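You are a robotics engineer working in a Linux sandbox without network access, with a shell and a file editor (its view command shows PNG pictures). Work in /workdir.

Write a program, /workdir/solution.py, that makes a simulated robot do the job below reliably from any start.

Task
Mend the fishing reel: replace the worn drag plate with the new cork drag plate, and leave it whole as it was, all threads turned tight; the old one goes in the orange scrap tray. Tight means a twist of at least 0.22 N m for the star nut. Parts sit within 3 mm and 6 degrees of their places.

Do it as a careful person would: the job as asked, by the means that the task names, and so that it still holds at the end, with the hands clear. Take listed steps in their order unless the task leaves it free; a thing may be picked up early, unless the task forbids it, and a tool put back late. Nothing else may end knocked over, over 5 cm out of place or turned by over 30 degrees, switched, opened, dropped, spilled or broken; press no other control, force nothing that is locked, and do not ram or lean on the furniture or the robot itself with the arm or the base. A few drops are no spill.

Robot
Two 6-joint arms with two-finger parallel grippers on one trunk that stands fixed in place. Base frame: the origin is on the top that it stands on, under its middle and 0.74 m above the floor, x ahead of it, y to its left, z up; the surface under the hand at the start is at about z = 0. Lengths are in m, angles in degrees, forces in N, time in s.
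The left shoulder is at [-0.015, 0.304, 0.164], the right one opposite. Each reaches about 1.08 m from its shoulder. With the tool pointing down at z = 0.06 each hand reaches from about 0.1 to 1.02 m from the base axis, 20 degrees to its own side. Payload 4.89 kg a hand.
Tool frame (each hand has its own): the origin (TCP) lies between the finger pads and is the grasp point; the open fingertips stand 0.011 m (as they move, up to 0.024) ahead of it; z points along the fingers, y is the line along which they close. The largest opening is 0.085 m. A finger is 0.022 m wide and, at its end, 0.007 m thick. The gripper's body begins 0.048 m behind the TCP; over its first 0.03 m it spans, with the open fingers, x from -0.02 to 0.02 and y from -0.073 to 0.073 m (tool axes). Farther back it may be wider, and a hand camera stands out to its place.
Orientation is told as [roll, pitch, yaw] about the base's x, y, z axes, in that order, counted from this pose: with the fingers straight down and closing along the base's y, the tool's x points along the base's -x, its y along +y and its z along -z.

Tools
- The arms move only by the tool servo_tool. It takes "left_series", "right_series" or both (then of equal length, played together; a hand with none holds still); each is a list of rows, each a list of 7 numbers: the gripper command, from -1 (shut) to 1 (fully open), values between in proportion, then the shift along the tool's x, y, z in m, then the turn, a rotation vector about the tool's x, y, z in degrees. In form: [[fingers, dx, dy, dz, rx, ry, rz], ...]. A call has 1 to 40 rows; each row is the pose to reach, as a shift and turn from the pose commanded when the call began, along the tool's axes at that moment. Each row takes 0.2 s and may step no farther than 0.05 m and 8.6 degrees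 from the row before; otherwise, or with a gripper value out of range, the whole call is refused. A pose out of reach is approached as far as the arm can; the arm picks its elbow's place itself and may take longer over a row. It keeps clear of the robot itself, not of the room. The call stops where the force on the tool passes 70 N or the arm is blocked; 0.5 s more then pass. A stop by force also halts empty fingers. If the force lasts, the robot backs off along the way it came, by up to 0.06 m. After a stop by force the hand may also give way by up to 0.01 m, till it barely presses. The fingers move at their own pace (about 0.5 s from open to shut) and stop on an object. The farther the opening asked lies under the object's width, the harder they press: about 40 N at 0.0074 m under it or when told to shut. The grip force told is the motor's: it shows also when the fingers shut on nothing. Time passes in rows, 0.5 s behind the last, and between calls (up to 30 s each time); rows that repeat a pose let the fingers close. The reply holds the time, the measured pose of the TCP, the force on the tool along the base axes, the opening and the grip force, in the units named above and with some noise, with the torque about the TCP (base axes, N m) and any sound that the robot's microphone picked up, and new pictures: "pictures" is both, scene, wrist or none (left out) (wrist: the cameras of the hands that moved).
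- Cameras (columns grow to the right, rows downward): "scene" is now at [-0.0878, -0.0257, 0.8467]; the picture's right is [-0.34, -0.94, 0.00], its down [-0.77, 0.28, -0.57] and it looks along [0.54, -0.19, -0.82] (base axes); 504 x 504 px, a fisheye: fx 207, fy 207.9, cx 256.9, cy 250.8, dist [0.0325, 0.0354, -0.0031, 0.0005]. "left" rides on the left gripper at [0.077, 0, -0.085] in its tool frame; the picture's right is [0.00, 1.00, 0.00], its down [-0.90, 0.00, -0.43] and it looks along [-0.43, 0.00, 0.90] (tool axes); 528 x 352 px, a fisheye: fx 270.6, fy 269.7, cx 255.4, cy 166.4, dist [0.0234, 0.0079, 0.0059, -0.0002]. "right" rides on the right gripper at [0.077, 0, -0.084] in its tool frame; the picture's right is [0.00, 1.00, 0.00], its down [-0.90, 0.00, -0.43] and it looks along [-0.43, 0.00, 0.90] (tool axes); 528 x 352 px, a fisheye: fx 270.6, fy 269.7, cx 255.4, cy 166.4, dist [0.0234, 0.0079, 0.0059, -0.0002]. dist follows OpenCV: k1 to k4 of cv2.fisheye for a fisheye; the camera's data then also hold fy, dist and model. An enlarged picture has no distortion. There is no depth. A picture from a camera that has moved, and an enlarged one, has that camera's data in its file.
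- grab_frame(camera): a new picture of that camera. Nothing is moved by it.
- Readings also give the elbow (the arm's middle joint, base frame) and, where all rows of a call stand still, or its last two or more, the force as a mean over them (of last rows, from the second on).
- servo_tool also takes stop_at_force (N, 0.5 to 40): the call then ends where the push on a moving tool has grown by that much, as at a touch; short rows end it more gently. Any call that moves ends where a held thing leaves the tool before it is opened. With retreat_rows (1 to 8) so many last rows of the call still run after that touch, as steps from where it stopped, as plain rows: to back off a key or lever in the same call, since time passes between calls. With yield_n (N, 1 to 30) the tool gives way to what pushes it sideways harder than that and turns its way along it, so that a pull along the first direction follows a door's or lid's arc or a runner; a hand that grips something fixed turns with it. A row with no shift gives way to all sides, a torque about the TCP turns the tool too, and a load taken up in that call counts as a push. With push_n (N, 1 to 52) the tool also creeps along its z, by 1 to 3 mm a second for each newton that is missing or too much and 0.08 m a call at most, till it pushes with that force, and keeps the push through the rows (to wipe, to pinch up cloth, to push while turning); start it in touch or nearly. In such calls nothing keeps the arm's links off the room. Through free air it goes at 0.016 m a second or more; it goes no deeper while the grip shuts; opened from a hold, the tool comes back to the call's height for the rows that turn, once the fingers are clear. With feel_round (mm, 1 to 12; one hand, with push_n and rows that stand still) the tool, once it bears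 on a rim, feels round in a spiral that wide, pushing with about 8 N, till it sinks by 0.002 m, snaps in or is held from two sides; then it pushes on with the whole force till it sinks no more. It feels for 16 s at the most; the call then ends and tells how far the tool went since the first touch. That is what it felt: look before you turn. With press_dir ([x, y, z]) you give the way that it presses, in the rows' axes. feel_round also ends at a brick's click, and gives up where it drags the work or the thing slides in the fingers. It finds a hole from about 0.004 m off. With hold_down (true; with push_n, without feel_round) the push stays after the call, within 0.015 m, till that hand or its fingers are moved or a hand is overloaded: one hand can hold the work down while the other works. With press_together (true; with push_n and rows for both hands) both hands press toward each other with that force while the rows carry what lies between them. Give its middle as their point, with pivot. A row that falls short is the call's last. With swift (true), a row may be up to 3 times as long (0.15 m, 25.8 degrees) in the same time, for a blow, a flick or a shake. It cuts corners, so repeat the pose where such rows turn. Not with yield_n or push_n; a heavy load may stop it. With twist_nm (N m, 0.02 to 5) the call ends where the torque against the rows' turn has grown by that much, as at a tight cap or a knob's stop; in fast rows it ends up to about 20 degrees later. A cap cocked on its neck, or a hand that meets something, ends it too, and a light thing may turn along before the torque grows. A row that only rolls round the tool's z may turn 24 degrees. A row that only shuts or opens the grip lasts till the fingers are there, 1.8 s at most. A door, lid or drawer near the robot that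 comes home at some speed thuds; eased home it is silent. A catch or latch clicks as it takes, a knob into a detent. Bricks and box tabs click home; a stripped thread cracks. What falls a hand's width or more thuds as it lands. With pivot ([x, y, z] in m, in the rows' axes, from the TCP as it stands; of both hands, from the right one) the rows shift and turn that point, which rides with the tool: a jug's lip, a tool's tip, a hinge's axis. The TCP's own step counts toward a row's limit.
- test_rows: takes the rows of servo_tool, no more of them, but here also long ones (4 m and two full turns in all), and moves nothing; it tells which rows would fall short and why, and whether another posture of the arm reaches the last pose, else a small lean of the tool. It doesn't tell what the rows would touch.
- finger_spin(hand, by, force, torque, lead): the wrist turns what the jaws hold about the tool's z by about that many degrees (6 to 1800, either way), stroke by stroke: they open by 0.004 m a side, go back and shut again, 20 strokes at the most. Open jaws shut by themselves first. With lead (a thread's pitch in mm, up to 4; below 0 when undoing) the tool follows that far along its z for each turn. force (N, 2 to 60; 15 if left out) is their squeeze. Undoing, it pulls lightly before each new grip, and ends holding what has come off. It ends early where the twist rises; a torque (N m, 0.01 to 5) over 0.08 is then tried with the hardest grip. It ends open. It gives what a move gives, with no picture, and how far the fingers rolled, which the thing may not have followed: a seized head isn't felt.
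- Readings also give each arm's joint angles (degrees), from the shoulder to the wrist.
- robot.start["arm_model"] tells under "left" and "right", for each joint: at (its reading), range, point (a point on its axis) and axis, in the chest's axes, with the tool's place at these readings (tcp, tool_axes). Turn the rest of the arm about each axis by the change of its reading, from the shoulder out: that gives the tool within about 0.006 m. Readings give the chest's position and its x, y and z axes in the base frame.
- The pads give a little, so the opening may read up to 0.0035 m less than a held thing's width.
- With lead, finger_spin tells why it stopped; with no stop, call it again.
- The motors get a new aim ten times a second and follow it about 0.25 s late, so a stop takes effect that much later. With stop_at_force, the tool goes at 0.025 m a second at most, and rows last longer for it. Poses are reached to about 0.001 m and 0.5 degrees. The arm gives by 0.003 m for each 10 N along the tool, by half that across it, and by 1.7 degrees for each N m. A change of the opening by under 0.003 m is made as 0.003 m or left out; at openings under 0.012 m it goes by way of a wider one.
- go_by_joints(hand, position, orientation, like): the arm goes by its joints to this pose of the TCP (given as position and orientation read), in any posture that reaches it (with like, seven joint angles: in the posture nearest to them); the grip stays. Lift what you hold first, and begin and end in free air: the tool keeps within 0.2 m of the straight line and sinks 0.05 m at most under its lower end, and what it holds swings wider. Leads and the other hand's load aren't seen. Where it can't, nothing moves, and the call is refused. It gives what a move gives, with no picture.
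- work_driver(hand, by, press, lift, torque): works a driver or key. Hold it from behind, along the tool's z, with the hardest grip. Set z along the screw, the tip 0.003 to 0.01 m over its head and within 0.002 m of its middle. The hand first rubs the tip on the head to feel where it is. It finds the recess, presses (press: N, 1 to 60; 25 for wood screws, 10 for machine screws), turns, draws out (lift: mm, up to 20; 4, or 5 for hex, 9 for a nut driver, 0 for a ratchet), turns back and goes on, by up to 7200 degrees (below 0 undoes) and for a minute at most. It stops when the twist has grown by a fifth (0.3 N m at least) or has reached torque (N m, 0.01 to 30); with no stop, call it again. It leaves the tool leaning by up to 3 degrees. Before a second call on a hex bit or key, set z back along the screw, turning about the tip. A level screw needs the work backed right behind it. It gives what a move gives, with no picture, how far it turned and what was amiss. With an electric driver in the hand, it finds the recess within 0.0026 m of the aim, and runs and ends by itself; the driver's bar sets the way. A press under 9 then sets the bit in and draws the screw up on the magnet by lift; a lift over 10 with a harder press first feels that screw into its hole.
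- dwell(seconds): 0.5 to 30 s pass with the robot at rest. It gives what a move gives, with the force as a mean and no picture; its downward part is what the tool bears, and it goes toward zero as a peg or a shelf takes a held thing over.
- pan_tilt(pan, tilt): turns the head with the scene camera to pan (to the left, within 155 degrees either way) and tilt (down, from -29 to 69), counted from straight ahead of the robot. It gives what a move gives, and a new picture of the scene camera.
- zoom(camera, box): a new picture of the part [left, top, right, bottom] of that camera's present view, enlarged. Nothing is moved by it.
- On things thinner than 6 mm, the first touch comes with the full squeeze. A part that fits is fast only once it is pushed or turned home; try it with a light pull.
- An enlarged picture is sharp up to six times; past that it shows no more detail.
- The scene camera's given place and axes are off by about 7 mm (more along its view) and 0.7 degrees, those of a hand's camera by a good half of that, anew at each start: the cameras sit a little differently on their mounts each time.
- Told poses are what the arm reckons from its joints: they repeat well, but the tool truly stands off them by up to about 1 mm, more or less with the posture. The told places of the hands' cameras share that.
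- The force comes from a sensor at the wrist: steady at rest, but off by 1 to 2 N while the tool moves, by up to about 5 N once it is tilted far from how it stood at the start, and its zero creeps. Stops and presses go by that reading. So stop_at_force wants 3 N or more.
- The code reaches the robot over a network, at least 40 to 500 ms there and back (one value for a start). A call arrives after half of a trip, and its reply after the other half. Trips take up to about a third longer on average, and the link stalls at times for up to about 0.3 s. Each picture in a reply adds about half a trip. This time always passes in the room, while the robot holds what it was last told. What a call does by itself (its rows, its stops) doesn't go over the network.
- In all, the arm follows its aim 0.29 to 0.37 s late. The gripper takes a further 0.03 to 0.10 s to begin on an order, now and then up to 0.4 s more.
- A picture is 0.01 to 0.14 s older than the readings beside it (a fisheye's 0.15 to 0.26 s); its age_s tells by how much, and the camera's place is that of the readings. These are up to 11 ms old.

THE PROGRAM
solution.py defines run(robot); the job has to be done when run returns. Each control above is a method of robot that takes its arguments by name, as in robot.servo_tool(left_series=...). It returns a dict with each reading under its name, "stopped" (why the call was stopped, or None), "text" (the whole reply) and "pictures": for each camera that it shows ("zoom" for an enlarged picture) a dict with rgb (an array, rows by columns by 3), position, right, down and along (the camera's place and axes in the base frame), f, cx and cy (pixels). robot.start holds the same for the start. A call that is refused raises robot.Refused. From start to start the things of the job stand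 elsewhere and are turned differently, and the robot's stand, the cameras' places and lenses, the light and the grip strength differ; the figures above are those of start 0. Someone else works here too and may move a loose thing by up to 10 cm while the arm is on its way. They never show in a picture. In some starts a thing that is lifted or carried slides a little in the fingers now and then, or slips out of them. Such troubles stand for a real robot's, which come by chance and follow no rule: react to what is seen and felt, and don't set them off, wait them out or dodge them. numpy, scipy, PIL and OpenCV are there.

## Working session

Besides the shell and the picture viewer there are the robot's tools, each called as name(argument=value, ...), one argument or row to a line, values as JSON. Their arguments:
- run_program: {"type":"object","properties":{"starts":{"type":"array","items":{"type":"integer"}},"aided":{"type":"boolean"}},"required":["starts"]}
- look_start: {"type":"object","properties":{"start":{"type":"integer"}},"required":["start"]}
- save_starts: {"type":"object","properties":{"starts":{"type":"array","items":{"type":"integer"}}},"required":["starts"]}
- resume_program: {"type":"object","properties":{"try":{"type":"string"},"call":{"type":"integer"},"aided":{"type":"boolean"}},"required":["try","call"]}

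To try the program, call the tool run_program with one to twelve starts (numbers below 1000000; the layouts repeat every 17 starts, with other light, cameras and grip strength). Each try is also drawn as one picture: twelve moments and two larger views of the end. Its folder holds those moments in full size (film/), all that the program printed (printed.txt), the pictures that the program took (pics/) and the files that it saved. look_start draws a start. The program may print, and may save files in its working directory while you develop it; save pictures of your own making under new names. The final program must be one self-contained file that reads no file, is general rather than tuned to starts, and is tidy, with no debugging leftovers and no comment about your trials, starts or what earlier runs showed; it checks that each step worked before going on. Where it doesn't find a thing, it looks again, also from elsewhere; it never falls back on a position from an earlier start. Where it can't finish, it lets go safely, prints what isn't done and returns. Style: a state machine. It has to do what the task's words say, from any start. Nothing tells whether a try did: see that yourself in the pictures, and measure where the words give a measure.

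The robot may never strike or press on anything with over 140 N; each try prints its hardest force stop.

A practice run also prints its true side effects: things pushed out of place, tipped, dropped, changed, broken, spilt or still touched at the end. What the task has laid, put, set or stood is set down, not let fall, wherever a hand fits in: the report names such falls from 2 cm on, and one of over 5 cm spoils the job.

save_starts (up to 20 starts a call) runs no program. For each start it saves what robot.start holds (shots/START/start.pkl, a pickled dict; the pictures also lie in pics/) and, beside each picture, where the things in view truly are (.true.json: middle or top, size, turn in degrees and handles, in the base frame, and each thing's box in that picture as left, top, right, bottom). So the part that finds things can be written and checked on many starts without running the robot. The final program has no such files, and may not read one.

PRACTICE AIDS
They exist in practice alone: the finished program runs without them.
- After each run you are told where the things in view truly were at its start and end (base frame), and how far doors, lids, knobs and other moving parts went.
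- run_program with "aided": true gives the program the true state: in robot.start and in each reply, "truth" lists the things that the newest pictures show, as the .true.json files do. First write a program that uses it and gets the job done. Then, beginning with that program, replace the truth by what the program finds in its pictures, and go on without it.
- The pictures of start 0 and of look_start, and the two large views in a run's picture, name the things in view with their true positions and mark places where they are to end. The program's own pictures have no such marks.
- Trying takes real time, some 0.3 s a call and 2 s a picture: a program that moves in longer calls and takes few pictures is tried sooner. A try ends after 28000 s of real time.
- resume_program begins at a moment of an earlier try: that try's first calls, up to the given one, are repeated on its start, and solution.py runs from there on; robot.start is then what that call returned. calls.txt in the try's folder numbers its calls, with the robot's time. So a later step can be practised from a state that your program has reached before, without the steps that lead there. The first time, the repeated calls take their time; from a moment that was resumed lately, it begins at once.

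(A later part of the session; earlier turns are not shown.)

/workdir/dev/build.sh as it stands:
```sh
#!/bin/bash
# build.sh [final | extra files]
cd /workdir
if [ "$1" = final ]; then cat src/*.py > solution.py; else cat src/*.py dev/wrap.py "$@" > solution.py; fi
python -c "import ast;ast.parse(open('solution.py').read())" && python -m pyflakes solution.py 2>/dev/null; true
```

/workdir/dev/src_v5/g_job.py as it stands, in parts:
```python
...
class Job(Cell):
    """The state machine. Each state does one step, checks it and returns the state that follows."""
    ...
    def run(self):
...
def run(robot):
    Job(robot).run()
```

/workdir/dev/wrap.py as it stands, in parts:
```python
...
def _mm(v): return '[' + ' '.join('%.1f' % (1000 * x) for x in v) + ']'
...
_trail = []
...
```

run_program(
  starts=[23001,23002,23003,23004,23005,23006,23007,23008,23009,23010,23011,23012],
)

```text
start 23001: the program ran to its end; ended at 435 s after 241 calls; force stops 0; side effects: none; picture: runs/045_start23001/film.png
truly, at the start (base frame, m): new cork drag plate middle [0.234, -0.204, 0.005], turned 114.0 degrees; reel spool middle [0.18, -0.102, 0.072], turned -45.0 degrees; brass collar middle [0.18, -0.102, 0.097], turned -45.0 degrees; star nut middle [0.18, -0.102, 0.109], turned -45.0 degrees; scrap top [0.364, -0.412, 0.004], turned -47.0 degrees; reel leaflet middle [0.37, 0.003, 0.133], turned -47.0 degrees; orange scrap tray middle [0.364, -0.412, 0.01], turned -47.0 degrees; blue fishing line spool middle [0.742, -0.191, 0.011], turned -45.0 degrees
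truly, at the end (base frame, m): new cork drag plate middle [0.18, -0.103, 0.045], turned 141.0 degrees; reel spool middle [0.18, -0.103, 0.072], turned -45.0 degrees; brass collar middle [0.18, -0.103, 0.097], turned -45.0 degrees; star nut middle [0.18, -0.102, 0.109], turned 179.0 degrees; worn drag plate middle [0.366, -0.415, 0.009], turned -135.0 degrees; scrap top [0.364, -0.412, 0.004], turned -47.0 degrees; reel leaflet middle [0.37, 0.003, 0.133], turned -47.0 degrees
Done: the cork plate is in, the star nut is tight and the worn plate lies in the tray.
t=434 calls=241 setbacks=0

start 23002: the program ran to its end; ended at 414 s after 249 calls; force stops 0; side effects: none; picture: runs/045_start23002/film.png
truly, at the start (base frame, m): new cork drag plate middle [0.166, -0.323, 0.005], turned 158.0 degrees; reel spool middle [0.251, -0.173, 0.072], turned -45.0 degrees; brass collar middle [0.251, -0.173, 0.097], turned -45.0 degrees; star nut middle [0.251, -0.173, 0.109], turned -45.0 degrees; scrap top [0.473, -0.453, 0.004], turned -31.0 degrees; reel leaflet middle [0.427, 0.029, 0.133], turned -34.0 degrees; orange scrap tray middle [0.473, -0.453, 0.01], turned -31.0 degrees
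truly, at the end (base frame, m): new cork drag plate middle [0.251, -0.173, 0.045], turned 173.0 degrees; reel spool middle [0.251, -0.173, 0.072], turned -45.0 degrees; brass collar middle [0.251, -0.173, 0.097], turned -45.0 degrees; star nut middle [0.251, -0.173, 0.109], turned 155.0 degrees; worn drag plate middle [0.474, -0.453, 0.009], turned -120.0 degrees; scrap top [0.473, -0.453, 0.004], turned -31.0 degrees; reel leaflet middle [0.427, 0.029, 0.133], turned -34.0 degrees
Done: the cork plate is in, the star nut is tight and the worn plate lies in the tray.
t=414 calls=249 setbacks=0

start 23003: the program ran to its end; ended at 406 s after 247 calls; force stops 0; side effects: none; picture: runs/045_start23003/film.png
truly, at the start (base frame, m): new cork drag plate middle [0.21, -0.312, 0.005], turned -141.0 degrees; reel spool middle [0.251, -0.173, 0.072], turned -45.0 degrees; star nut middle [0.251, -0.173, 0.109], turned -45.0 degrees; scrap top [0.45, -0.386, 0.004], turned -51.0 degrees; blue fishing line spool middle [0.813, -0.262, 0.011], turned -45.0 degrees; reel leaflet middle [0.472, 0.055, 0.133], turned -31.0 degrees; orange scrap tray middle [0.45, -0.386, 0.01], turned -51.0 degrees
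truly, at the end (base frame, m): new cork drag plate middle [0.251, -0.173, 0.045], turned -111.0 degrees; reel spool middle [0.251, -0.173, 0.072], turned -45.0 degrees; brass collar middle [0.252, -0.173, 0.097], turned -45.0 degrees; star nut middle [0.251, -0.173, 0.109], turned 149.0 degrees; worn drag plate middle [0.452, -0.388, 0.009], turned -135.0 degrees; scrap top [0.45, -0.386, 0.004], turned -51.0 degrees; reel leaflet middle [0.472, 0.055, 0.133], turned -31.0 degrees; orange scrap tray middle [0.45, -0.386, 0.01], turned -51.0 degrees
Done: the cork plate is in, the star nut is tight and the worn plate lies in the tray.
t=406 calls=247 setbacks=0

start 23004: the program ran to its end; ended at 687 s after 378 calls; force stops 0; side effects: none; picture: runs/045_start23004/film.png
truly, at the start (base frame, m): new cork drag plate middle [0.242, -0.333, 0.005], turned -58.0 degrees; reel spool middle [0.251, -0.173, 0.072], turned -45.0 degrees; brass collar middle [0.251, -0.173, 0.097], turned -45.0 degrees; star nut middle [0.251, -0.173, 0.109], turned -45.0 degrees; scrap top [0.566, -0.314, 0.004], turned -30.0 degrees; reel leaflet middle [0.511, 0.038, 0.133], turned -46.0 degrees; orange scrap tray middle [0.566, -0.314, 0.01], turned -30.0 degrees
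truly, at the end (base frame, m): new cork drag plate middle [0.251, -0.173, 0.045], turned -14.0 degrees; reel spool middle [0.251, -0.173, 0.072], turned -45.0 degrees; brass collar middle [0.252, -0.173, 0.097], turned -46.0 degrees; star nut middle [0.251, -0.173, 0.109], turned 150.0 degrees; worn drag plate middle [0.574, -0.316, 0.009], turned -119.0 degrees; scrap top [0.579, -0.317, 0.004], turned -28.0 degrees; reel leaflet middle [0.511, 0.038, 0.133], turned -46.0 degrees
Done: the cork plate is in, the star nut is tight and the worn plate lies in the tray.
t=687 calls=378 setbacks=2 Slipped@put_on:spoo

start 23005: the program ran to its end; ended at 514 s after 283 calls; force stops 0; side effects: none; picture: runs/045_start23005/film.png
truly, at the start (base frame, m): new cork drag plate middle [0.074, -0.278, 0.005], turned -114.0 degrees; reel spool middle [0.18, -0.102, 0.072], turned -45.0 degrees; brass collar middle [0.18, -0.102, 0.097], turned -45.0 degrees; star nut middle [0.18, -0.102, 0.109], turned -45.0 degrees; scrap top [0.307, -0.201, 0.004], turned -89.0 degrees; reel leaflet middle [0.39, 0.008, 0.133], turned -42.0 degrees; orange scrap tray middle [0.307, -0.201, 0.01], turned -89.0 degrees
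truly, at the end (base frame, m): new cork drag plate middle [0.181, -0.102, 0.045], turned -115.0 degrees; reel spool middle [0.18, -0.102, 0.072], turned -44.0 degrees; brass collar middle [0.181, -0.103, 0.097], turned -57.0 degrees; star nut middle [0.18, -0.102, 0.109], turned -179.0 degrees; worn drag plate middle [0.309, -0.201, 0.009], turned -75.0 degrees; scrap top [0.307, -0.201, 0.004], turned -89.0 degrees; reel leaflet middle [0.39, 0.008, 0.133], turned -42.0 degrees; orange scrap tray middle [0.307, -0.201, 0.01], turned -89.0 degrees
Done: the cork plate is in, the star nut is tight and the worn plate lies in the tray.
t=514 calls=283 setbacks=2 Slipped@lift_off:spoo Slipped@fetch:cork

start 23006: the program ran to its end; ended at 465 s after 240 calls; force stops 0; side effects: none; picture: runs/045_start23006/film.png
truly, at the start (base frame, m): new cork drag plate middle [0.209, -0.178, 0.005], turned 154.0 degrees; reel spool middle [0.18, -0.102, 0.072], turned -45.0 degrees; brass collar middle [0.18, -0.102, 0.097], turned -45.0 degrees; star nut middle [0.18, -0.102, 0.109], turned -45.0 degrees; scrap top [0.332, -0.334, 0.004], turned -157.0 degrees; reel leaflet middle [0.362, 0.034, 0.133], turned -50.0 degrees; orange scrap tray middle [0.332, -0.334, 0.01], turned -157.0 degrees
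truly, at the end (base frame, m): new cork drag plate middle [0.18, -0.102, 0.045], turned 170.0 degrees; reel spool middle [0.18, -0.102, 0.072], turned -45.0 degrees; brass collar middle [0.181, -0.102, 0.097], turned -45.0 degrees; star nut middle [0.18, -0.102, 0.109], turned -179.0 degrees; worn drag plate middle [0.333, -0.335, 0.009], turned -60.0 degrees; scrap top [0.332, -0.334, 0.004], turned -157.0 degrees; reel leaflet middle [0.362, 0.034, 0.133], turned -50.0 degrees; orange scrap tray middle [0.332, -0.334, 0.01], turned -157.0 degrees
Done: the cork plate is in, the star nut is tight and the worn plate lies in the tray.
t=464 calls=240 setbacks=0

start 23007: the program ran to its end; ended at 485 s after 270 calls; force stops 0; side effects: none; picture: runs/045_start23007/film.png
truly, at the start (base frame, m): new cork drag plate middle [0.255, -0.245, 0.005], turned -8.0 degrees; reel spool middle [0.305, -0.1, 0.072], turned -90.0 degrees; brass collar middle [0.305, -0.1, 0.097], turned -90.0 degrees; star nut middle [0.305, -0.1, 0.109], turned -90.0 degrees; scrap top [0.425, -0.449, 0.004], turned -85.0 degrees; reel leaflet middle [0.616, -0.103, 0.133], turned -103.0 degrees; orange scrap tray middle [0.425, -0.449, 0.01], turned -85.0 degrees; blue fishing line spool middle [0.64, -0.56, 0.011], turned -90.0 degrees
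truly, at the end (base frame, m): new cork drag plate middle [0.305, -0.1, 0.045], turned 7.0 degrees; reel spool middle [0.305, -0.1, 0.072], turned -90.0 degrees; brass collar middle [0.305, -0.1, 0.097], turned -90.0 degrees; star nut middle [0.305, -0.1, 0.109], turned 106.0 degrees; worn drag plate middle [0.425, -0.451, 0.009], turned -150.0 degrees; scrap top [0.425, -0.449, 0.004], turned -85.0 degrees; reel leaflet middle [0.616, -0.103, 0.133], turned -103.0 degrees
Done: the cork plate is in, the star nut is tight and the worn plate lies in the tray.
t=485 calls=270 setbacks=1 Slipped@fetch:spoo

start 23008: the program ran to its end; ended at 468 s after 274 calls; force stops 0; side effects: none; picture: runs/045_start23008/film.png
truly, at the start (base frame, m): new cork drag plate middle [0.182, -0.325, 0.005], turned 142.0 degrees; reel spool middle [0.251, -0.173, 0.072], turned -45.0 degrees; brass collar middle [0.251, -0.173, 0.097], turned -45.0 degrees; star nut middle [0.251, -0.173, 0.109], turned -45.0 degrees; scrap top [0.461, -0.292, 0.004], turned -129.0 degrees; reel leaflet middle [0.529, -0.001, 0.133], turned -43.0 degrees
truly, at the end (base frame, m): new cork drag plate middle [0.251, -0.174, 0.045], turned 172.0 degrees; reel spool middle [0.251, -0.173, 0.072], turned -45.0 degrees; brass collar middle [0.251, -0.173, 0.097], turned -45.0 degrees; star nut middle [0.251, -0.173, 0.109], turned 157.0 degrees; worn drag plate middle [0.463, -0.292, 0.009], turned -135.0 degrees; scrap top [0.461, -0.292, 0.004], turned -129.0 degrees; orange scrap tray middle [0.461, -0.292, 0.01], turned -129.0 degrees; reel leaflet middle [0.529, -0.001, 0.133], turned -43.0 degrees
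Done: the cork plate is in, the star nut is tight and the worn plate lies in the tray.
t=468 calls=274 setbacks=1 Slipped@fetch:spoo

start 23009: the program ran to its end; ended at 529 s after 292 calls; force stops 0; side effects: none; picture: runs/045_start23009/film.png
truly, at the start (base frame, m): new cork drag plate middle [0.091, -0.048, 0.005], turned -162.0 degrees; reel spool middle [0.18, -0.102, 0.072], turned -45.0 degrees; brass collar middle [0.18, -0.102, 0.097], turned -45.0 degrees; star nut middle [0.18, -0.102, 0.109], turned -45.0 degrees; scrap top [0.262, -0.331, 0.004], turned 47.0 degrees; reel leaflet middle [0.308, 0.075, 0.133], turned -36.0 degrees
truly, at the end (base frame, m): new cork drag plate middle [0.18, -0.103, 0.045], turned -176.0 degrees; reel spool middle [0.181, -0.102, 0.072], turned -45.0 degrees; brass collar middle [0.181, -0.103, 0.097], turned -44.0 degrees; star nut middle [0.18, -0.102, 0.109], turned -179.0 degrees; worn drag plate middle [0.262, -0.331, 0.009], turned -135.0 degrees; scrap top [0.262, -0.331, 0.004], turned 47.0 degrees; reel leaflet middle [0.308, 0.075, 0.133], turned -36.0 degrees; orange scrap tray middle [0.262, -0.331, 0.01], turned 47.0 degrees
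Done: the cork plate is in, the star nut is tight and the worn plate lies in the tray.
t=528 calls=292 setbacks=1 Slipped@fetch:spoo

start 23010: the program ran to its end; ended at 466 s after 265 calls; force stops 0; side effects: none; picture: runs/045_start23010/film.png
truly, at the start (base frame, m): new cork drag plate middle [0.239, -0.23, 0.005], turned -173.0 degrees; reel spool middle [0.305, -0.15, 0.072], turned -90.0 degrees; brass collar middle [0.305, -0.15, 0.097], turned -90.0 degrees; star nut middle [0.305, -0.15, 0.109], turned -90.0 degrees; scrap top [0.37, -0.412, 0.004], turned -152.0 degrees; reel leaflet middle [0.639, -0.18, 0.133], turned -89.0 degrees; blue fishing line spool middle [0.64, -0.61, 0.011], turned -90.0 degrees; orange scrap tray middle [0.37, -0.412, 0.01], turned -152.0 degrees
truly, at the end (base frame, m): new cork drag plate middle [0.305, -0.15, 0.045], turned -160.0 degrees; reel spool middle [0.305, -0.15, 0.072], turned -89.0 degrees; brass collar middle [0.305, -0.15, 0.097], turned -90.0 degrees; star nut middle [0.305, -0.15, 0.109], turned 89.0 degrees; worn drag plate middle [0.369, -0.413, 0.009], turned -134.0 degrees; scrap top [0.37, -0.412, 0.004], turned -152.0 degrees; reel leaflet middle [0.639, -0.18, 0.133], turned -89.0 degrees; orange scrap tray middle [0.37, -0.412, 0.01], turned -152.0 degrees
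Done: the cork plate is in, the star nut is tight and the worn plate lies in the tray.
t=466 calls=265 setbacks=0

start 23011: the program ran to its end; ended at 476 s after 245 calls; force stops 0; side effects: none; picture: runs/045_start23011/film.png
truly, at the start (base frame, m): new cork drag plate middle [0.355, -0.026, 0.005], turned 111.0 degrees; reel spool middle [0.305, -0.15, 0.072], turned -90.0 degrees; brass collar middle [0.305, -0.15, 0.097], turned -90.0 degrees; star nut middle [0.305, -0.15, 0.109], turned -90.0 degrees; scrap top [0.251, -0.287, 0.004], turned 172.0 degrees; reel leaflet middle [0.588, -0.167, 0.133], turned -99.0 degrees; blue fishing line spool middle [0.64, -0.61, 0.011], turned -90.0 degrees
truly, at the end (base frame, m): new cork drag plate middle [0.305, -0.15, 0.045], turned 94.0 degrees; reel spool middle [0.305, -0.15, 0.072], turned -90.0 degrees; brass collar middle [0.305, -0.15, 0.097], turned -90.0 degrees; star nut middle [0.305, -0.15, 0.109], turned 89.0 degrees; worn drag plate middle [0.252, -0.288, 0.009], turned -120.0 degrees; scrap top [0.251, -0.287, 0.004], turned 172.0 degrees; orange scrap tray middle [0.251, -0.287, 0.01], turned 172.0 degrees; reel leaflet middle [0.588, -0.167, 0.133], turned -99.0 degrees
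Done: the cork plate is in, the star nut is tight and the worn plate lies in the tray.
t=476 calls=245 setbacks=0

start 23012: the program ran to its end; ended at 438 s after 252 calls; force stops 0; side effects: none; picture: runs/045_start23012/film.png
truly, at the start (base frame, m): new cork drag plate middle [0.166, -0.28, 0.005], turned 26.0 degrees; reel spool middle [0.251, -0.173, 0.072], turned -45.0 degrees; brass collar middle [0.251, -0.173, 0.097], turned -45.0 degrees; star nut middle [0.251, -0.173, 0.109], turned -45.0 degrees; scrap top [0.245, -0.386, 0.004], turned 151.0 degrees; reel leaflet middle [0.508, 0.049, 0.133], turned -48.0 degrees
truly, at the end (base frame, m): new cork drag plate middle [0.251, -0.174, 0.045], turned 26.0 degrees; reel spool middle [0.251, -0.173, 0.072], turned -45.0 degrees; brass collar middle [0.251, -0.173, 0.097], turned -45.0 degrees; star nut middle [0.251, -0.173, 0.109], turned 151.0 degrees; worn drag plate middle [0.246, -0.386, 0.009], turned -104.0 degrees; scrap top [0.245, -0.386, 0.004], turned 151.0 degrees; orange scrap tray middle [0.245, -0.386, 0.01], turned 151.0 degrees; reel leaflet middle [0.508, 0.049, 0.133], turned -48.0 degrees
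Done: the cork plate is in, the star nut is tight and the worn plate lies in the tray.
t=438 calls=252 setbacks=0
```

```bash
cd /workdir; for r in 044_start8107 045_start23007 045_start23008 045_start23009 044_start8102; do echo "# $r"; grep -B3 -A40 '!! fetch' runs/$r/log.txt | grep -E "see[0-9]|loc[0-9]|left the tool" | head -3 | cut -c1-175; done; echo; grep -E "^==|^!!|see[0-9]|loc[0-9]|likely|left the" runs/045_start23004/log.txt | sed -n '/!! put_on/,$p' | head -32 | cut -c1-170;  grep -B2 '!! put_on' runs/045_start23004/log.txt | cut -c1-200
```

```text
# 044_start8107
   see19 fetch/look_again/see_lying/see spool NO [368.6 -332.1 0.0] off [-1.4 -12.0 0.0] edge [0.19 0.13 0.02] col 0.85 
   loc21 recover/search/examine spool 3 at [390.0 -366.0 24.0] score 0.99 [390.0 -367.0 24.9] yaw 90 tilt 2 fall -180
   see22 recover/look_again/see_lying/see spool OK [390.1 -367.3 0.0] off [-0.8 -0.2 0.0] edge [0.84 0.48 0.6 ] col 0.98 yaw 90.4
# 045_start23007
   see20 fetch/look_again/see_lying/see spool NO [179.8 -52.2 0.0] off [-10.7 -11.8 0.0] edge [ 0.03 -0.    0.08] col 0.94 
   loc22 recover/search/examine spool 3 at [110.0 -102.0 24.0] score 0.96 [114.0 -103.0 23.0] yaw 103 tilt 0 fall 0
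   see23 recover/look_again/see_lying/see spool OK [113.6 -102.9 0.0] off [-0.4 0.2 0.0] edge [0.84 0.55 0.63] col 1.00 yaw 103.8
# 045_start23008
   see20 fetch/look_again/see_lying/see spool NO [204.4 -18.7 0.0] off [4.2 11.3 0.0] edge [0.09 0.03 0.07] col 0.88 
   loc22 recover/search/examine spool 3 at [222.0 34.0 24.0] score 0.96 [222.0 34.5 23.2] yaw 167 tilt 0 fall 0
   see23 recover/look_again/see_lying/see spool OK [221.5 35.3 0.0] off [-0.5 0.8 0.0] edge [0.85 0.44 0.55] col 1.00 yaw 166.9
# 045_start23009
   see26 fetch/look_again/see_lying/see spool NO [400.4 -212.6 0.0] off [10.6 -12.0 0.0] edge [0.12 0.   0.01] col 0.85 
   loc28 recover/search/examine spool 3 at [438.0 -286.0 24.0] score 0.96 [438.0 -289.1 22.8] yaw 104 tilt 0 fall 0
   see29 recover/look_again/see_lying/see spool OK [438.7 -288.2 0.0] off [0.7 0.9 0.0] edge [0.86 0.53 0.6 ] col 0.98 yaw 104.5
# 044_start8102
   see29 fetch/look_again/see_lying/see star nut NO [200.8 -160.4 0.0] off [10.7 -10.6 0.0] edge [0.03 0.04] col 0.00 
   loc31 recover/search/examine star nut 3 at [230.0 -66.0 6.0] score 0.80 [231.6 -65.6 5.4] yaw 15 tilt 0 fall -116
   see32 recover/look_again/see_lying/see star nut OK [231.9 -65.7 0.0] off [0.3 -0.1 0.0] edge [0.66 0.5 ] col 1.00 yaw 13.9

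!! put_on Slipped()
== recover spool call 163
   see21 recover/see_on_spindle/see spool NO [251.7 -172.7 60.0] off [0.5 0.5 7.0] edge [ 0.24  0.14 -0.01] col 0.65 
   likely22 spool 3 [294.0 -126.0 14.0] [506.0 -58.0 34.0] [262.0 -66.0 24.0] [466.0 62.0 44.0] [118.0 -166.0 14.0]
   loc23 recover/search/examine spool 3 at [262.0 -66.0 24.0] score 0.21 [301.0 -91.6 43.5] yaw -174 tilt 124 fall 61
   loc24 recover/search/examine spool 3 at [118.0 -166.0 14.0] score 0.11 [113.8 -163.0 76.9] yaw 45 tilt 112 fall 81
   likely25 spool 3 [294.0 -126.0 14.0] [510.0 -46.0 14.0] [138.0 -510.0 54.0] [458.0 -86.0 64.0] [122.0 -582.0 14.0]
   loc26 recover/search/examine spool 3 at [138.0 -510.0 54.0] score 0.23 [82.9 -532.8 52.6] yaw 87 tilt 74 fall -130
   loc27 recover/search/examine spool 3 at [458.0 -86.0 64.0] score 0.42 [520.5 -60.6 52.1] yaw -169 tilt 104 fall 44
   likely28 spool 3 [446.0 -318.0 24.0] [594.0 -138.0 14.0] [534.0 -166.0 64.0] [34.0 -370.0 64.0] [198.0 -470.0 24.0]
   loc29 recover/search/examine spool 3 at [446.0 -318.0 24.0] score 0.94 [446.0 -318.0 22.1] yaw 171 tilt 0 fall 0
   see30 recover/look_again/see_lying/see spool OK [445.6 -317.2 0.0] off [-0.4 0.8 0.0] edge [0.84 0.61 0.61] col 0.94 yaw 171.1
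== fetch spool call 251
   see31 fetch/look_again/see_lying/see spool OK [445.3 -317.4 0.0] off [-0.3 -0.2 0.0] edge [0.83 0.58 0.58] col 0.94 yaw 171.2
   see32 fetch/check_hold/see spool OK [444.8 -317.2 29.4] off [0.0 0.1 -0.2] edge [0.84 0.57 0.55] col 0.88 yaw 171.2
== put_on spool call 259
   see33 put_on/check_hold/see spool OK [251.3 -173.2 127.5] off [0.1 0.1 0.1] edge [0.82 0.59 0.44] col 0.92 yaw 135.5
   see34 put_on/slide_down/check_hold/see spool OK [251.6 -173.1 48.7] off [-0.0 -0.0 -3.8] edge [0.41 0.54 0.44] col 0.92 yaw 130.4
== check_seat spool call 267
   see35 check_seat/see_on_spindle/see spool OK [251.1 -172.9 49.1] off [-0.1 0.2 -3.9] edge [0.52 0.43 0.58] col 0.96 yaw 130.0
== take_off spool call 268
   see36 take_off/grip_on_spindle/see_on_spindle/see spool OK [251.2 -172.9 48.8] off [0.1 0.2 -4.2] edge [0.47 0.44 0.59] col 0.94 yaw 130.0
   see37 take_off/grip_on_spindle/see_on_spindle/see spool OK [251.3 -173.0 48.8] off [0.2 0.1 -4.2] edge [0.47 0.47 0.57] col 0.96 yaw 130.0
== lift_off spool call 277
   see38 lift_off/check_hold/see spool OK [250.4 -173.1 127.2] off [-0.1 -0.1 -0.2] edge [0.81 0.58 0.46] col 0.96 yaw 129.8
== park spool call 279
   see39 park/look_again/see_lying/see spool OK [400.2 -219.9 0.0] off [0.2 0.4 0.0] edge [0.84 0.56 0.57] col 0.96 yaw 119.7
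== fetch spool call 285
   see40 fetch/look_again/see_lying/see spool OK [400.3 -219.8 0.0] off [0.1 0.1 0.0] edge [0.85 0.53 0.58] col 0.96 yaw 119.7
   see41 fetch/check_hold/see spool OK [399.9 -219.7 29.5] off [-0.1 -0.1 -0.1] edge [0.78 0.58 0.54] col 0.88 yaw 119.5
== put_on spool call 293
   see42 put_on/check_hold/see spool OK [251.6 -173.1 127.6] off [0.2 0.2 0.0] edge [0.81 0.59 0.41] col 0.94 yaw 135.5
== put_on spool call 161
163 258.6 put_on/travel/go 9  [260.7 -174.2 182.0] [0.0, 0.0, -45.7] F [0.2, -0.9, 0.1] T [0.13, 0.02, 0.02] w0.0 f23 j72 stopped in row 8 (right hand): the held thing left the tool; the commanded pos
!! put_on Slipped()
```

run_program(
  starts=[456013,456014,456015,456016,456017,456018,456019,456020,456021,456022,456023,456024],
)

```text
start 456013: the program ran to its end; ended at 427 s after 241 calls; force stops 0; side effects: none; picture: runs/046_start456013/film.png
truly, at the start (base frame, m): new cork drag plate middle [0.209, -0.178, 0.005], turned 154.0 degrees; reel spool middle [0.18, -0.102, 0.072], turned -45.0 degrees; star nut middle [0.18, -0.102, 0.109], turned -45.0 degrees; scrap top [0.332, -0.334, 0.004], turned -157.0 degrees; reel leaflet middle [0.362, 0.034, 0.133], turned -50.0 degrees; blue fishing line spool middle [0.742, -0.191, 0.011], turned -45.0 degrees; orange scrap tray middle [0.332, -0.334, 0.01], turned -157.0 degrees
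truly, at the end (base frame, m): new cork drag plate middle [0.18, -0.102, 0.045], turned 169.0 degrees; reel spool middle [0.181, -0.102, 0.072], turned -45.0 degrees; brass collar middle [0.181, -0.102, 0.097], turned -45.0 degrees; star nut middle [0.18, -0.102, 0.109], turned -179.0 degrees; worn drag plate middle [0.334, -0.335, 0.009], turned -105.0 degrees; scrap top [0.332, -0.334, 0.004], turned -157.0 degrees; reel leaflet middle [0.362, 0.034, 0.133], turned -50.0 degrees; orange scrap tray middle [0.332, -0.334, 0.01], turned -157.0 degrees
Done: the cork plate is in, the star nut is tight and the worn plate lies in the tray.
t=427 calls=241 setbacks=0

start 456014: the program ran to its end; ended at 522 s after 303 calls; force stops 0; side effects: none; picture: runs/046_start456014/film.png
truly, at the start (base frame, m): new cork drag plate middle [0.255, -0.245, 0.005], turned -8.0 degrees; reel spool middle [0.305, -0.1, 0.072], turned -90.0 degrees; brass collar middle [0.305, -0.1, 0.097], turned -90.0 degrees; star nut middle [0.305, -0.1, 0.109], turned -90.0 degrees; scrap top [0.425, -0.449, 0.004], turned -85.0 degrees; reel leaflet middle [0.616, -0.103, 0.133], turned -103.0 degrees; orange scrap tray middle [0.425, -0.449, 0.01], turned -85.0 degrees; blue fishing line spool middle [0.64, -0.56, 0.011], turned -90.0 degrees
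truly, at the end (base frame, m): new cork drag plate middle [0.305, -0.1, 0.045], turned 6.0 degrees; reel spool middle [0.305, -0.1, 0.072], turned -90.0 degrees; brass collar middle [0.305, -0.1, 0.097], turned -90.0 degrees; star nut middle [0.305, -0.1, 0.109], turned 106.0 degrees; worn drag plate middle [0.424, -0.45, 0.009], turned -149.0 degrees; scrap top [0.425, -0.449, 0.004], turned -85.0 degrees; reel leaflet middle [0.616, -0.103, 0.133], turned -103.0 degrees
Done: the cork plate is in, the star nut is tight and the worn plate lies in the tray.
t=522 calls=303 setbacks=0

start 456015: the program ran to its end; ended at 483 s after 250 calls; force stops 0; side effects: none; picture: runs/046_start456015/film.png
truly, at the start (base frame, m): new cork drag plate middle [0.182, -0.325, 0.005], turned 142.0 degrees; reel spool middle [0.251, -0.173, 0.072], turned -45.0 degrees; brass collar middle [0.251, -0.173, 0.097], turned -45.0 degrees; star nut middle [0.251, -0.173, 0.109], turned -45.0 degrees; scrap top [0.461, -0.292, 0.004], turned -129.0 degrees; reel leaflet middle [0.529, -0.001, 0.133], turned -43.0 degrees; orange scrap tray middle [0.461, -0.292, 0.01], turned -129.0 degrees
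truly, at the end (base frame, m): new cork drag plate middle [0.251, -0.174, 0.045], turned 172.0 degrees; reel spool middle [0.251, -0.174, 0.072], turned -45.0 degrees; brass collar middle [0.251, -0.173, 0.097], turned -45.0 degrees; star nut middle [0.251, -0.173, 0.109], turned 155.0 degrees; worn drag plate middle [0.462, -0.292, 0.009], turned -135.0 degrees; scrap top [0.461, -0.292, 0.004], turned -129.0 degrees; orange scrap tray middle [0.461, -0.292, 0.01], turned -129.0 degrees; reel leaflet middle [0.529, -0.001, 0.133], turned -43.0 degrees
Done: the cork plate is in, the star nut is tight and the worn plate lies in the tray.
t=483 calls=250 setbacks=0

start 456016: the program ran to its end; ended at 492 s after 240 calls; force stops 0; side effects: none; picture: runs/046_start456016/film.png
truly, at the start (base frame, m): new cork drag plate middle [0.091, -0.048, 0.005], turned -162.0 degrees; reel spool middle [0.18, -0.102, 0.072], turned -45.0 degrees; brass collar middle [0.18, -0.102, 0.097], turned -45.0 degrees; star nut middle [0.18, -0.102, 0.109], turned -45.0 degrees; scrap top [0.262, -0.331, 0.004], turned 47.0 degrees; reel leaflet middle [0.308, 0.075, 0.133], turned -36.0 degrees; orange scrap tray middle [0.262, -0.331, 0.01], turned 47.0 degrees
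truly, at the end (base frame, m): new cork drag plate middle [0.181, -0.103, 0.045], turned -176.0 degrees; reel spool middle [0.18, -0.103, 0.072], turned -45.0 degrees; brass collar middle [0.181, -0.103, 0.097], turned -45.0 degrees; star nut middle [0.18, -0.102, 0.109], turned 179.0 degrees; worn drag plate middle [0.263, -0.332, 0.009], turned -136.0 degrees; scrap top [0.262, -0.331, 0.004], turned 47.0 degrees; reel leaflet middle [0.308, 0.075, 0.133], turned -36.0 degrees; orange scrap tray middle [0.262, -0.331, 0.01], turned 47.0 degrees
Done: the cork plate is in, the star nut is tight and the worn plate lies in the tray.
t=491 calls=240 setbacks=0

start 456017: the program ran to its end; ended at 551 s after 286 calls; force stops 0; side effects: none; picture: runs/046_start456017/film.png
truly, at the start (base frame, m): new cork drag plate middle [0.239, -0.23, 0.005], turned -173.0 degrees; reel spool middle [0.305, -0.15, 0.072], turned -90.0 degrees; brass collar middle [0.305, -0.15, 0.097], turned -90.0 degrees; star nut middle [0.305, -0.15, 0.109], turned -90.0 degrees; scrap top [0.369, -0.412, 0.004], turned -152.0 degrees; blue fishing line spool middle [0.64, -0.61, 0.011], turned -90.0 degrees; reel leaflet middle [0.639, -0.18, 0.133], turned -89.0 degrees
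truly, at the end (base frame, m): new cork drag plate middle [0.305, -0.15, 0.045], turned -172.0 degrees; reel spool middle [0.305, -0.15, 0.072], turned -90.0 degrees; brass collar middle [0.305, -0.15, 0.097], turned -92.0 degrees; star nut middle [0.305, -0.15, 0.109], turned 88.0 degrees; worn drag plate middle [0.37, -0.413, 0.009], turned -132.0 degrees; scrap top [0.369, -0.412, 0.004], turned -152.0 degrees; reel leaflet middle [0.639, -0.18, 0.133], turned -89.0 degrees; orange scrap tray middle [0.369, -0.412, 0.01], turned -152.0 degrees
Done: the cork plate is in, the star nut is tight and the worn plate lies in the tray.
t=551 calls=286 setbacks=1 Slipped@fetch:coll

start 456018: the program ran to its end; ended at 473 s after 245 calls; force stops 0; side effects: none; picture: runs/046_start456018/film.png
truly, at the start (base frame, m): new cork drag plate middle [0.355, -0.026, 0.005], turned 111.0 degrees; reel spool middle [0.305, -0.15, 0.072], turned -90.0 degrees; brass collar middle [0.305, -0.15, 0.097], turned -90.0 degrees; star nut middle [0.305, -0.15, 0.109], turned -90.0 degrees; scrap top [0.25, -0.287, 0.004], turned 172.0 degrees; reel leaflet middle [0.588, -0.168, 0.133], turned -99.0 degrees; blue fishing line spool middle [0.64, -0.61, 0.011], turned -90.0 degrees
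truly, at the end (base frame, m): new cork drag plate middle [0.305, -0.15, 0.045], turned 94.0 degrees; reel spool middle [0.305, -0.15, 0.072], turned -90.0 degrees; brass collar middle [0.305, -0.15, 0.097], turned -90.0 degrees; star nut middle [0.305, -0.15, 0.109], turned 94.0 degrees; worn drag plate middle [0.252, -0.287, 0.009], turned -120.0 degrees; scrap top [0.25, -0.287, 0.004], turned 172.0 degrees; orange scrap tray middle [0.25, -0.287, 0.01], turned 172.0 degrees; reel leaflet middle [0.588, -0.168, 0.133], turned -99.0 degrees
Done: the cork plate is in, the star nut is tight and the worn plate lies in the tray.
t=472 calls=245 setbacks=0

start 456019: the program ran to its end; ended at 489 s after 270 calls; force stops 0; side effects: none; picture: runs/046_start456019/film.png
truly, at the start (base frame, m): new cork drag plate middle [0.166, -0.28, 0.005], turned 26.0 degrees; reel spool middle [0.251, -0.173, 0.072], turned -45.0 degrees; brass collar middle [0.251, -0.173, 0.097], turned -45.0 degrees; star nut middle [0.251, -0.173, 0.109], turned -45.0 degrees; scrap top [0.245, -0.386, 0.004], turned 151.0 degrees; reel leaflet middle [0.508, 0.049, 0.133], turned -48.0 degrees
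truly, at the end (base frame, m): new cork drag plate middle [0.251, -0.173, 0.045], turned 14.0 degrees; reel spool middle [0.251, -0.173, 0.072], turned -45.0 degrees; brass collar middle [0.251, -0.173, 0.097], turned -46.0 degrees; star nut middle [0.251, -0.173, 0.109], turned 153.0 degrees; worn drag plate middle [0.245, -0.387, 0.009], turned -106.0 degrees; scrap top [0.245, -0.386, 0.004], turned 151.0 degrees; orange scrap tray middle [0.245, -0.386, 0.01], turned 151.0 degrees; reel leaflet middle [0.508, 0.049, 0.133], turned -48.0 degrees
Done: the cork plate is in, the star nut is tight and the worn plate lies in the tray.
t=489 calls=270 setbacks=1 Slipped@fetch:cork

start 456020: the program ran to its end; ended at 428 s after 253 calls; force stops 0; side effects: none; picture: runs/046_start456020/film.png
truly, at the start (base frame, m): new cork drag plate middle [0.13, -0.276, 0.005], turned 10.0 degrees; reel spool middle [0.305, -0.15, 0.072], turned -90.0 degrees; brass collar middle [0.305, -0.15, 0.097], turned -90.0 degrees; star nut middle [0.305, -0.15, 0.109], turned -90.0 degrees; scrap top [0.321, -0.354, 0.004], turned -94.0 degrees; reel leaflet middle [0.617, -0.034, 0.133], turned -95.0 degrees; blue fishing line spool middle [0.64, -0.61, 0.011], turned -90.0 degrees
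truly, at the end (base frame, m): new cork drag plate middle [0.305, -0.15, 0.045], turned 10.0 degrees; reel spool middle [0.305, -0.15, 0.072], turned -90.0 degrees; brass collar middle [0.305, -0.15, 0.097], turned -90.0 degrees; star nut middle [0.305, -0.15, 0.109], turned 92.0 degrees; worn drag plate middle [0.322, -0.355, 0.009], turned -135.0 degrees; scrap top [0.321, -0.354, 0.004], turned -94.0 degrees; orange scrap tray middle [0.321, -0.354, 0.01], turned -94.0 degrees; reel leaflet middle [0.617, -0.034, 0.133], turned -95.0 degrees
Done: the cork plate is in, the star nut is tight and the worn plate lies in the tray.
t=428 calls=253 setbacks=0

start 456021: the program ran to its end; ended at 502 s after 240 calls; force stops 0; side effects: none; picture: runs/046_start456021/film.png
truly, at the start (base frame, m): new cork drag plate middle [0.282, -0.245, 0.005], turned -86.0 degrees; reel spool middle [0.305, -0.15, 0.072], turned -90.0 degrees; brass collar middle [0.305, -0.15, 0.097], turned -90.0 degrees; star nut middle [0.305, -0.15, 0.109], turned -90.0 degrees; scrap top [0.118, -0.213, 0.004], turned -27.0 degrees; reel leaflet middle [0.647, -0.122, 0.133], turned -85.0 degrees; blue fishing line spool middle [0.64, -0.61, 0.011], turned -90.0 degrees
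truly, at the end (base frame, m): new cork drag plate middle [0.305, -0.15, 0.045], turned -72.0 degrees; reel spool middle [0.305, -0.15, 0.072], turned -90.0 degrees; brass collar middle [0.305, -0.15, 0.097], turned -89.0 degrees; star nut middle [0.305, -0.15, 0.109], turned 92.0 degrees; worn drag plate middle [0.119, -0.214, 0.009], turned -75.0 degrees; scrap top [0.118, -0.213, 0.004], turned -27.0 degrees; orange scrap tray middle [0.118, -0.213, 0.01], turned -27.0 degrees; reel leaflet middle [0.647, -0.122, 0.133], turned -85.0 degrees
Done: the cork plate is in, the star nut is tight and the worn plate lies in the tray.
t=502 calls=240 setbacks=0

start 456022: the program ran to its end; ended at 445 s after 262 calls; force stops 0; side effects: none; picture: runs/046_start456022/film.png
truly, at the start (base frame, m): new cork drag plate middle [0.101, -0.207, 0.005], turned -109.0 degrees; reel spool middle [0.18, -0.102, 0.072], turned -45.0 degrees; brass collar middle [0.18, -0.102, 0.097], turned -45.0 degrees; star nut middle [0.18, -0.102, 0.109], turned -45.0 degrees; scrap top [0.311, -0.188, 0.004], turned 113.0 degrees; reel leaflet middle [0.363, 0.068, 0.133], turned -44.0 degrees; orange scrap tray middle [0.311, -0.188, 0.01], turned 113.0 degrees
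truly, at the end (base frame, m): new cork drag plate middle [0.18, -0.102, 0.045], turned -108.0 degrees; reel spool middle [0.18, -0.102, 0.072], turned -45.0 degrees; brass collar middle [0.181, -0.102, 0.097], turned -41.0 degrees; star nut middle [0.18, -0.102, 0.109], turned -176.0 degrees; worn drag plate middle [0.312, -0.188, 0.009], turned -60.0 degrees; scrap top [0.311, -0.188, 0.004], turned 113.0 degrees; reel leaflet middle [0.363, 0.068, 0.133], turned -44.0 degrees; orange scrap tray middle [0.311, -0.188, 0.01], turned 113.0 degrees
Done: the cork plate is in, the star nut is tight and the worn plate lies in the tray.
t=445 calls=262 setbacks=1 Slipped@fetch:coll

start 456023: the program ran to its end; ended at 519 s after 299 calls; force stops 0; side effects: none; picture: runs/046_start456023/film.png
truly, at the start (base frame, m): new cork drag plate middle [0.374, -0.213, 0.005], turned -74.0 degrees; reel spool middle [0.18, -0.102, 0.072], turned -45.0 degrees; brass collar middle [0.18, -0.102, 0.097], turned -45.0 degrees; star nut middle [0.18, -0.102, 0.109], turned -45.0 degrees; scrap top [0.218, -0.322, 0.004], turned 0.0 degrees; reel leaflet middle [0.421, -0.029, 0.133], turned -47.0 degrees; orange scrap tray middle [0.218, -0.322, 0.01], turned 0.0 degrees
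truly, at the end (base frame, m): new cork drag plate middle [0.18, -0.103, 0.045], turned -49.0 degrees; reel spool middle [0.181, -0.103, 0.072], turned -45.0 degrees; brass collar middle [0.181, -0.103, 0.097], turned -45.0 degrees; star nut middle [0.18, -0.102, 0.109], turned 175.0 degrees; worn drag plate middle [0.218, -0.323, 0.009], turned -91.0 degrees; scrap top [0.218, -0.322, 0.004], turned 0.0 degrees; reel leaflet middle [0.421, -0.029, 0.133], turned -47.0 degrees; orange scrap tray middle [0.218, -0.322, 0.01], turned 0.0 degrees
Done: the cork plate is in, the star nut is tight and the worn plate lies in the tray.
t=519 calls=299 setbacks=2 Slipped@fetch:spoo

start 456024: the program ran to its end; ended at 461 s after 268 calls; force stops 0; side effects: none; picture: runs/046_start456024/film.png
truly, at the start (base frame, m): new cork drag plate middle [0.198, -0.337, 0.005], turned -119.0 degrees; reel spool middle [0.305, -0.15, 0.072], turned -90.0 degrees; brass collar middle [0.305, -0.15, 0.097], turned -90.0 degrees; star nut middle [0.305, -0.15, 0.109], turned -90.0 degrees; scrap top [0.332, -0.506, 0.004], turned -86.0 degrees; blue fishing line spool middle [0.64, -0.61, 0.011], turned -90.0 degrees; reel leaflet middle [0.576, -0.243, 0.133], turned -103.0 degrees; orange scrap tray middle [0.332, -0.506, 0.01], turned -86.0 degrees
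truly, at the end (base frame, m): new cork drag plate middle [0.305, -0.15, 0.045], turned -89.0 degrees; reel spool middle [0.305, -0.15, 0.072], turned -90.0 degrees; brass collar middle [0.305, -0.15, 0.097], turned -89.0 degrees; star nut middle [0.305, -0.15, 0.109], turned 96.0 degrees; worn drag plate middle [0.331, -0.507, 0.009], turned -165.0 degrees; scrap top [0.332, -0.506, 0.004], turned -86.0 degrees; reel leaflet middle [0.576, -0.243, 0.133], turned -103.0 degrees
Done: the cork plate is in, the star nut is tight and the worn plate lies in the tray.
t=461 calls=268 setbacks=1 Slipped@fetch:coll
```

```bash
cd /workdir; grep -E "^==" runs/046_start456014/log.txt | awk '{printf "%s:%s@%s ", $2,$3,$NF}'; echo; grep -E "^==" runs/046_start456023/log.txt | awk '{printf "%s:%s@%s ", $2,$3,$NF}'; echo; grep -E "survey.*see|likely|loc[0-9]" runs/046_start456014/log.txt | cut -c1-170
cat > dev/x10.py <<'EOF'


# ======== dev: a badly mounted camera, and a first calibration that fails
def experiment(job):
    global fit_mount
    rng = np.random.default_rng(int(job.robot.start['pictures']['right']['rgb'].sum()) + 3)
    hand, real, count = job.hand, fit_mount, []
    off = np.array([0.007, 0.007, 0.016]) * rng.choice([-1, 1], 3)
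    hand.mount_place = hand.mount_place + off @ hand.mount_axes
    hand.mount_axes = Rotation.from_rotvec(np.radians(0.8) * rng.choice([-1, 1], 3)).as_matrix() @ hand.mount_axes
    def failing(*a):
        count.append(1); reel, miss = real(*a)
        return reel, miss if len(count) > 2 else 1.0
    fit_mount = failing
    Job.run(job); _trail.append(_mm(off) + _mm(hand.mount_error[:3]))
EOF
dev/build.sh dev/x10.py
```

```text
survey:star@0 calibrate:star@8 unscrew:star@24 lift_off:star@70 park:star@72 take_off:collar@78 lift_off:collar@85 park:collar@87 take_off:spool@93 lift_off:spool@100 park:spool@102 take_off:worn@108 lift_off:worn@118 scrap:worn@120 fetch:cork@129 fetch:cork@192 put_on:cork@201 check_seat:cork@208 fetch:spool@209 put_on:spool@218 check_seat:spool@225 fetch:collar@226 put_on:collar@235 check_seat:collar@242 fetch:star@243 put_on:star@252 screw:star@257 finish:star@301 
survey:star@0 calibrate:star@8 unscrew:star@24 lift_off:star@70 park:star@72 take_off:collar@78 lift_off:collar@85 park:collar@87 take_off:spool@93 lift_off:spool@100 park:spool@102 take_off:worn@108 lift_off:worn@118 scrap:worn@120 fetch:cork@129 put_on:cork@138 check_seat:cork@147 fetch:spool@148 recover:spool@156 fetch:spool@177 put_on:spool@185 park:spool@198 fetch:spool@204 put_on:spool@212 check_seat:spool@219 fetch:collar@220 put_on:collar@229 check_seat:collar@236 fetch:star@237 put_on:star@246 screw:star@251 finish:star@297 
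   likely1 cork plate 2 [250.0 -250.0 24.5] [370.0 -134.0 34.5] [374.0 -86.0 34.5] [350.0 -170.0 124.5] [406.0 -114.0 4.5]
   see2 survey/see_lying/see cork plate OK [250.5 -251.8 0.0] off [0.5 -1.8 0.0] edge [0.81 0.63] col 1.00 yaw 0.0
```

run_program(
  starts=[2,8,13],
)

```text
start 2: the program ran to its end; ended at 471 s after 279 calls; force stops 0; side effects: none; picture: runs/047_start2/film.png
truly, at the start (base frame, m): new cork drag plate middle [0.21, -0.312, 0.005], turned -141.0 degrees; reel spool middle [0.251, -0.173, 0.072], turned -45.0 degrees; brass collar middle [0.251, -0.173, 0.097], turned -45.0 degrees; star nut middle [0.251, -0.173, 0.109], turned -45.0 degrees; scrap top [0.45, -0.386, 0.004], turned -51.0 degrees; blue fishing line spool middle [0.813, -0.262, 0.011], turned -45.0 degrees; reel leaflet middle [0.472, 0.055, 0.133], turned -31.0 degrees; orange scrap tray middle [0.45, -0.386, 0.01], turned -51.0 degrees
truly, at the end (base frame, m): new cork drag plate middle [0.251, -0.174, 0.045], turned -110.0 degrees; reel spool middle [0.251, -0.173, 0.072], turned -45.0 degrees; brass collar middle [0.251, -0.173, 0.097], turned -45.0 degrees; star nut middle [0.251, -0.173, 0.109], turned 153.0 degrees; worn drag plate middle [0.451, -0.387, 0.009], turned -135.0 degrees; scrap top [0.45, -0.386, 0.004], turned -51.0 degrees; reel leaflet middle [0.472, 0.055, 0.133], turned -31.0 degrees; orange scrap tray middle [0.45, -0.386, 0.01], turned -51.0 degrees
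Done: the cork plate is in, the star nut is tight and the worn plate lies in the tray.
t=471 calls=279 setbacks=7 [-7.0 -7.0 -16.0][5.5 3.5 16.3]

start 8: the program ran to its end; ended at 560 s after 321 calls; force stops 0; side effects: none; picture: runs/047_start8/film.png
truly, at the start (base frame, m): new cork drag plate middle [0.091, -0.048, 0.005], turned -162.0 degrees; reel spool middle [0.18, -0.102, 0.072], turned -45.0 degrees; brass collar middle [0.18, -0.102, 0.097], turned -45.0 degrees; star nut middle [0.18, -0.102, 0.109], turned -45.0 degrees; scrap top [0.262, -0.331, 0.004], turned 47.0 degrees; reel leaflet middle [0.308, 0.075, 0.133], turned -36.0 degrees; blue fishing line spool middle [0.742, -0.191, 0.011], turned -45.0 degrees; orange scrap tray middle [0.262, -0.331, 0.01], turned 47.0 degrees
truly, at the end (base frame, m): new cork drag plate middle [0.18, -0.103, 0.045], turned -175.0 degrees; reel spool middle [0.18, -0.102, 0.072], turned -45.0 degrees; brass collar middle [0.181, -0.103, 0.097], turned -44.0 degrees; star nut middle [0.18, -0.102, 0.109], turned -177.0 degrees; worn drag plate middle [0.262, -0.332, 0.009], turned -134.0 degrees; scrap top [0.262, -0.331, 0.004], turned 47.0 degrees; reel leaflet middle [0.308, 0.075, 0.133], turned -36.0 degrees; orange scrap tray middle [0.262, -0.331, 0.01], turned 47.0 degrees
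Done: the cork plate is in, the star nut is tight and the worn plate lies in the tray.
t=560 calls=321 setbacks=8 [7.0 -7.0 16.0][-4.3 8.2 -23.2]

start 13: the program ran to its end; ended at 469 s after 294 calls; force stops 0; side effects: none; picture: runs/047_start13/film.png
truly, at the start (base frame, m): new cork drag plate middle [0.282, -0.245, 0.005], turned -86.0 degrees; reel spool middle [0.305, -0.15, 0.072], turned -90.0 degrees; brass collar middle [0.305, -0.15, 0.097], turned -90.0 degrees; star nut middle [0.305, -0.15, 0.109], turned -90.0 degrees; scrap top [0.118, -0.213, 0.004], turned -27.0 degrees; reel leaflet middle [0.647, -0.122, 0.133], turned -85.0 degrees; orange scrap tray middle [0.118, -0.213, 0.01], turned -27.0 degrees
truly, at the end (base frame, m): new cork drag plate middle [0.305, -0.15, 0.045], turned -70.0 degrees; reel spool middle [0.306, -0.15, 0.072], turned -90.0 degrees; brass collar middle [0.305, -0.15, 0.097], turned -90.0 degrees; star nut middle [0.305, -0.15, 0.109], turned 90.0 degrees; worn drag plate middle [0.118, -0.214, 0.009], turned -76.0 degrees; scrap top [0.118, -0.213, 0.004], turned -27.0 degrees; orange scrap tray middle [0.118, -0.213, 0.01], turned -27.0 degrees; reel leaflet middle [0.647, -0.122, 0.133], turned -85.0 degrees
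Done: the cork plate is in, the star nut is tight and the worn plate lies in the tray.
t=469 calls=294 setbacks=7 [-7.0 7.0 16.0][5.8 -7.2 -24.3]
```

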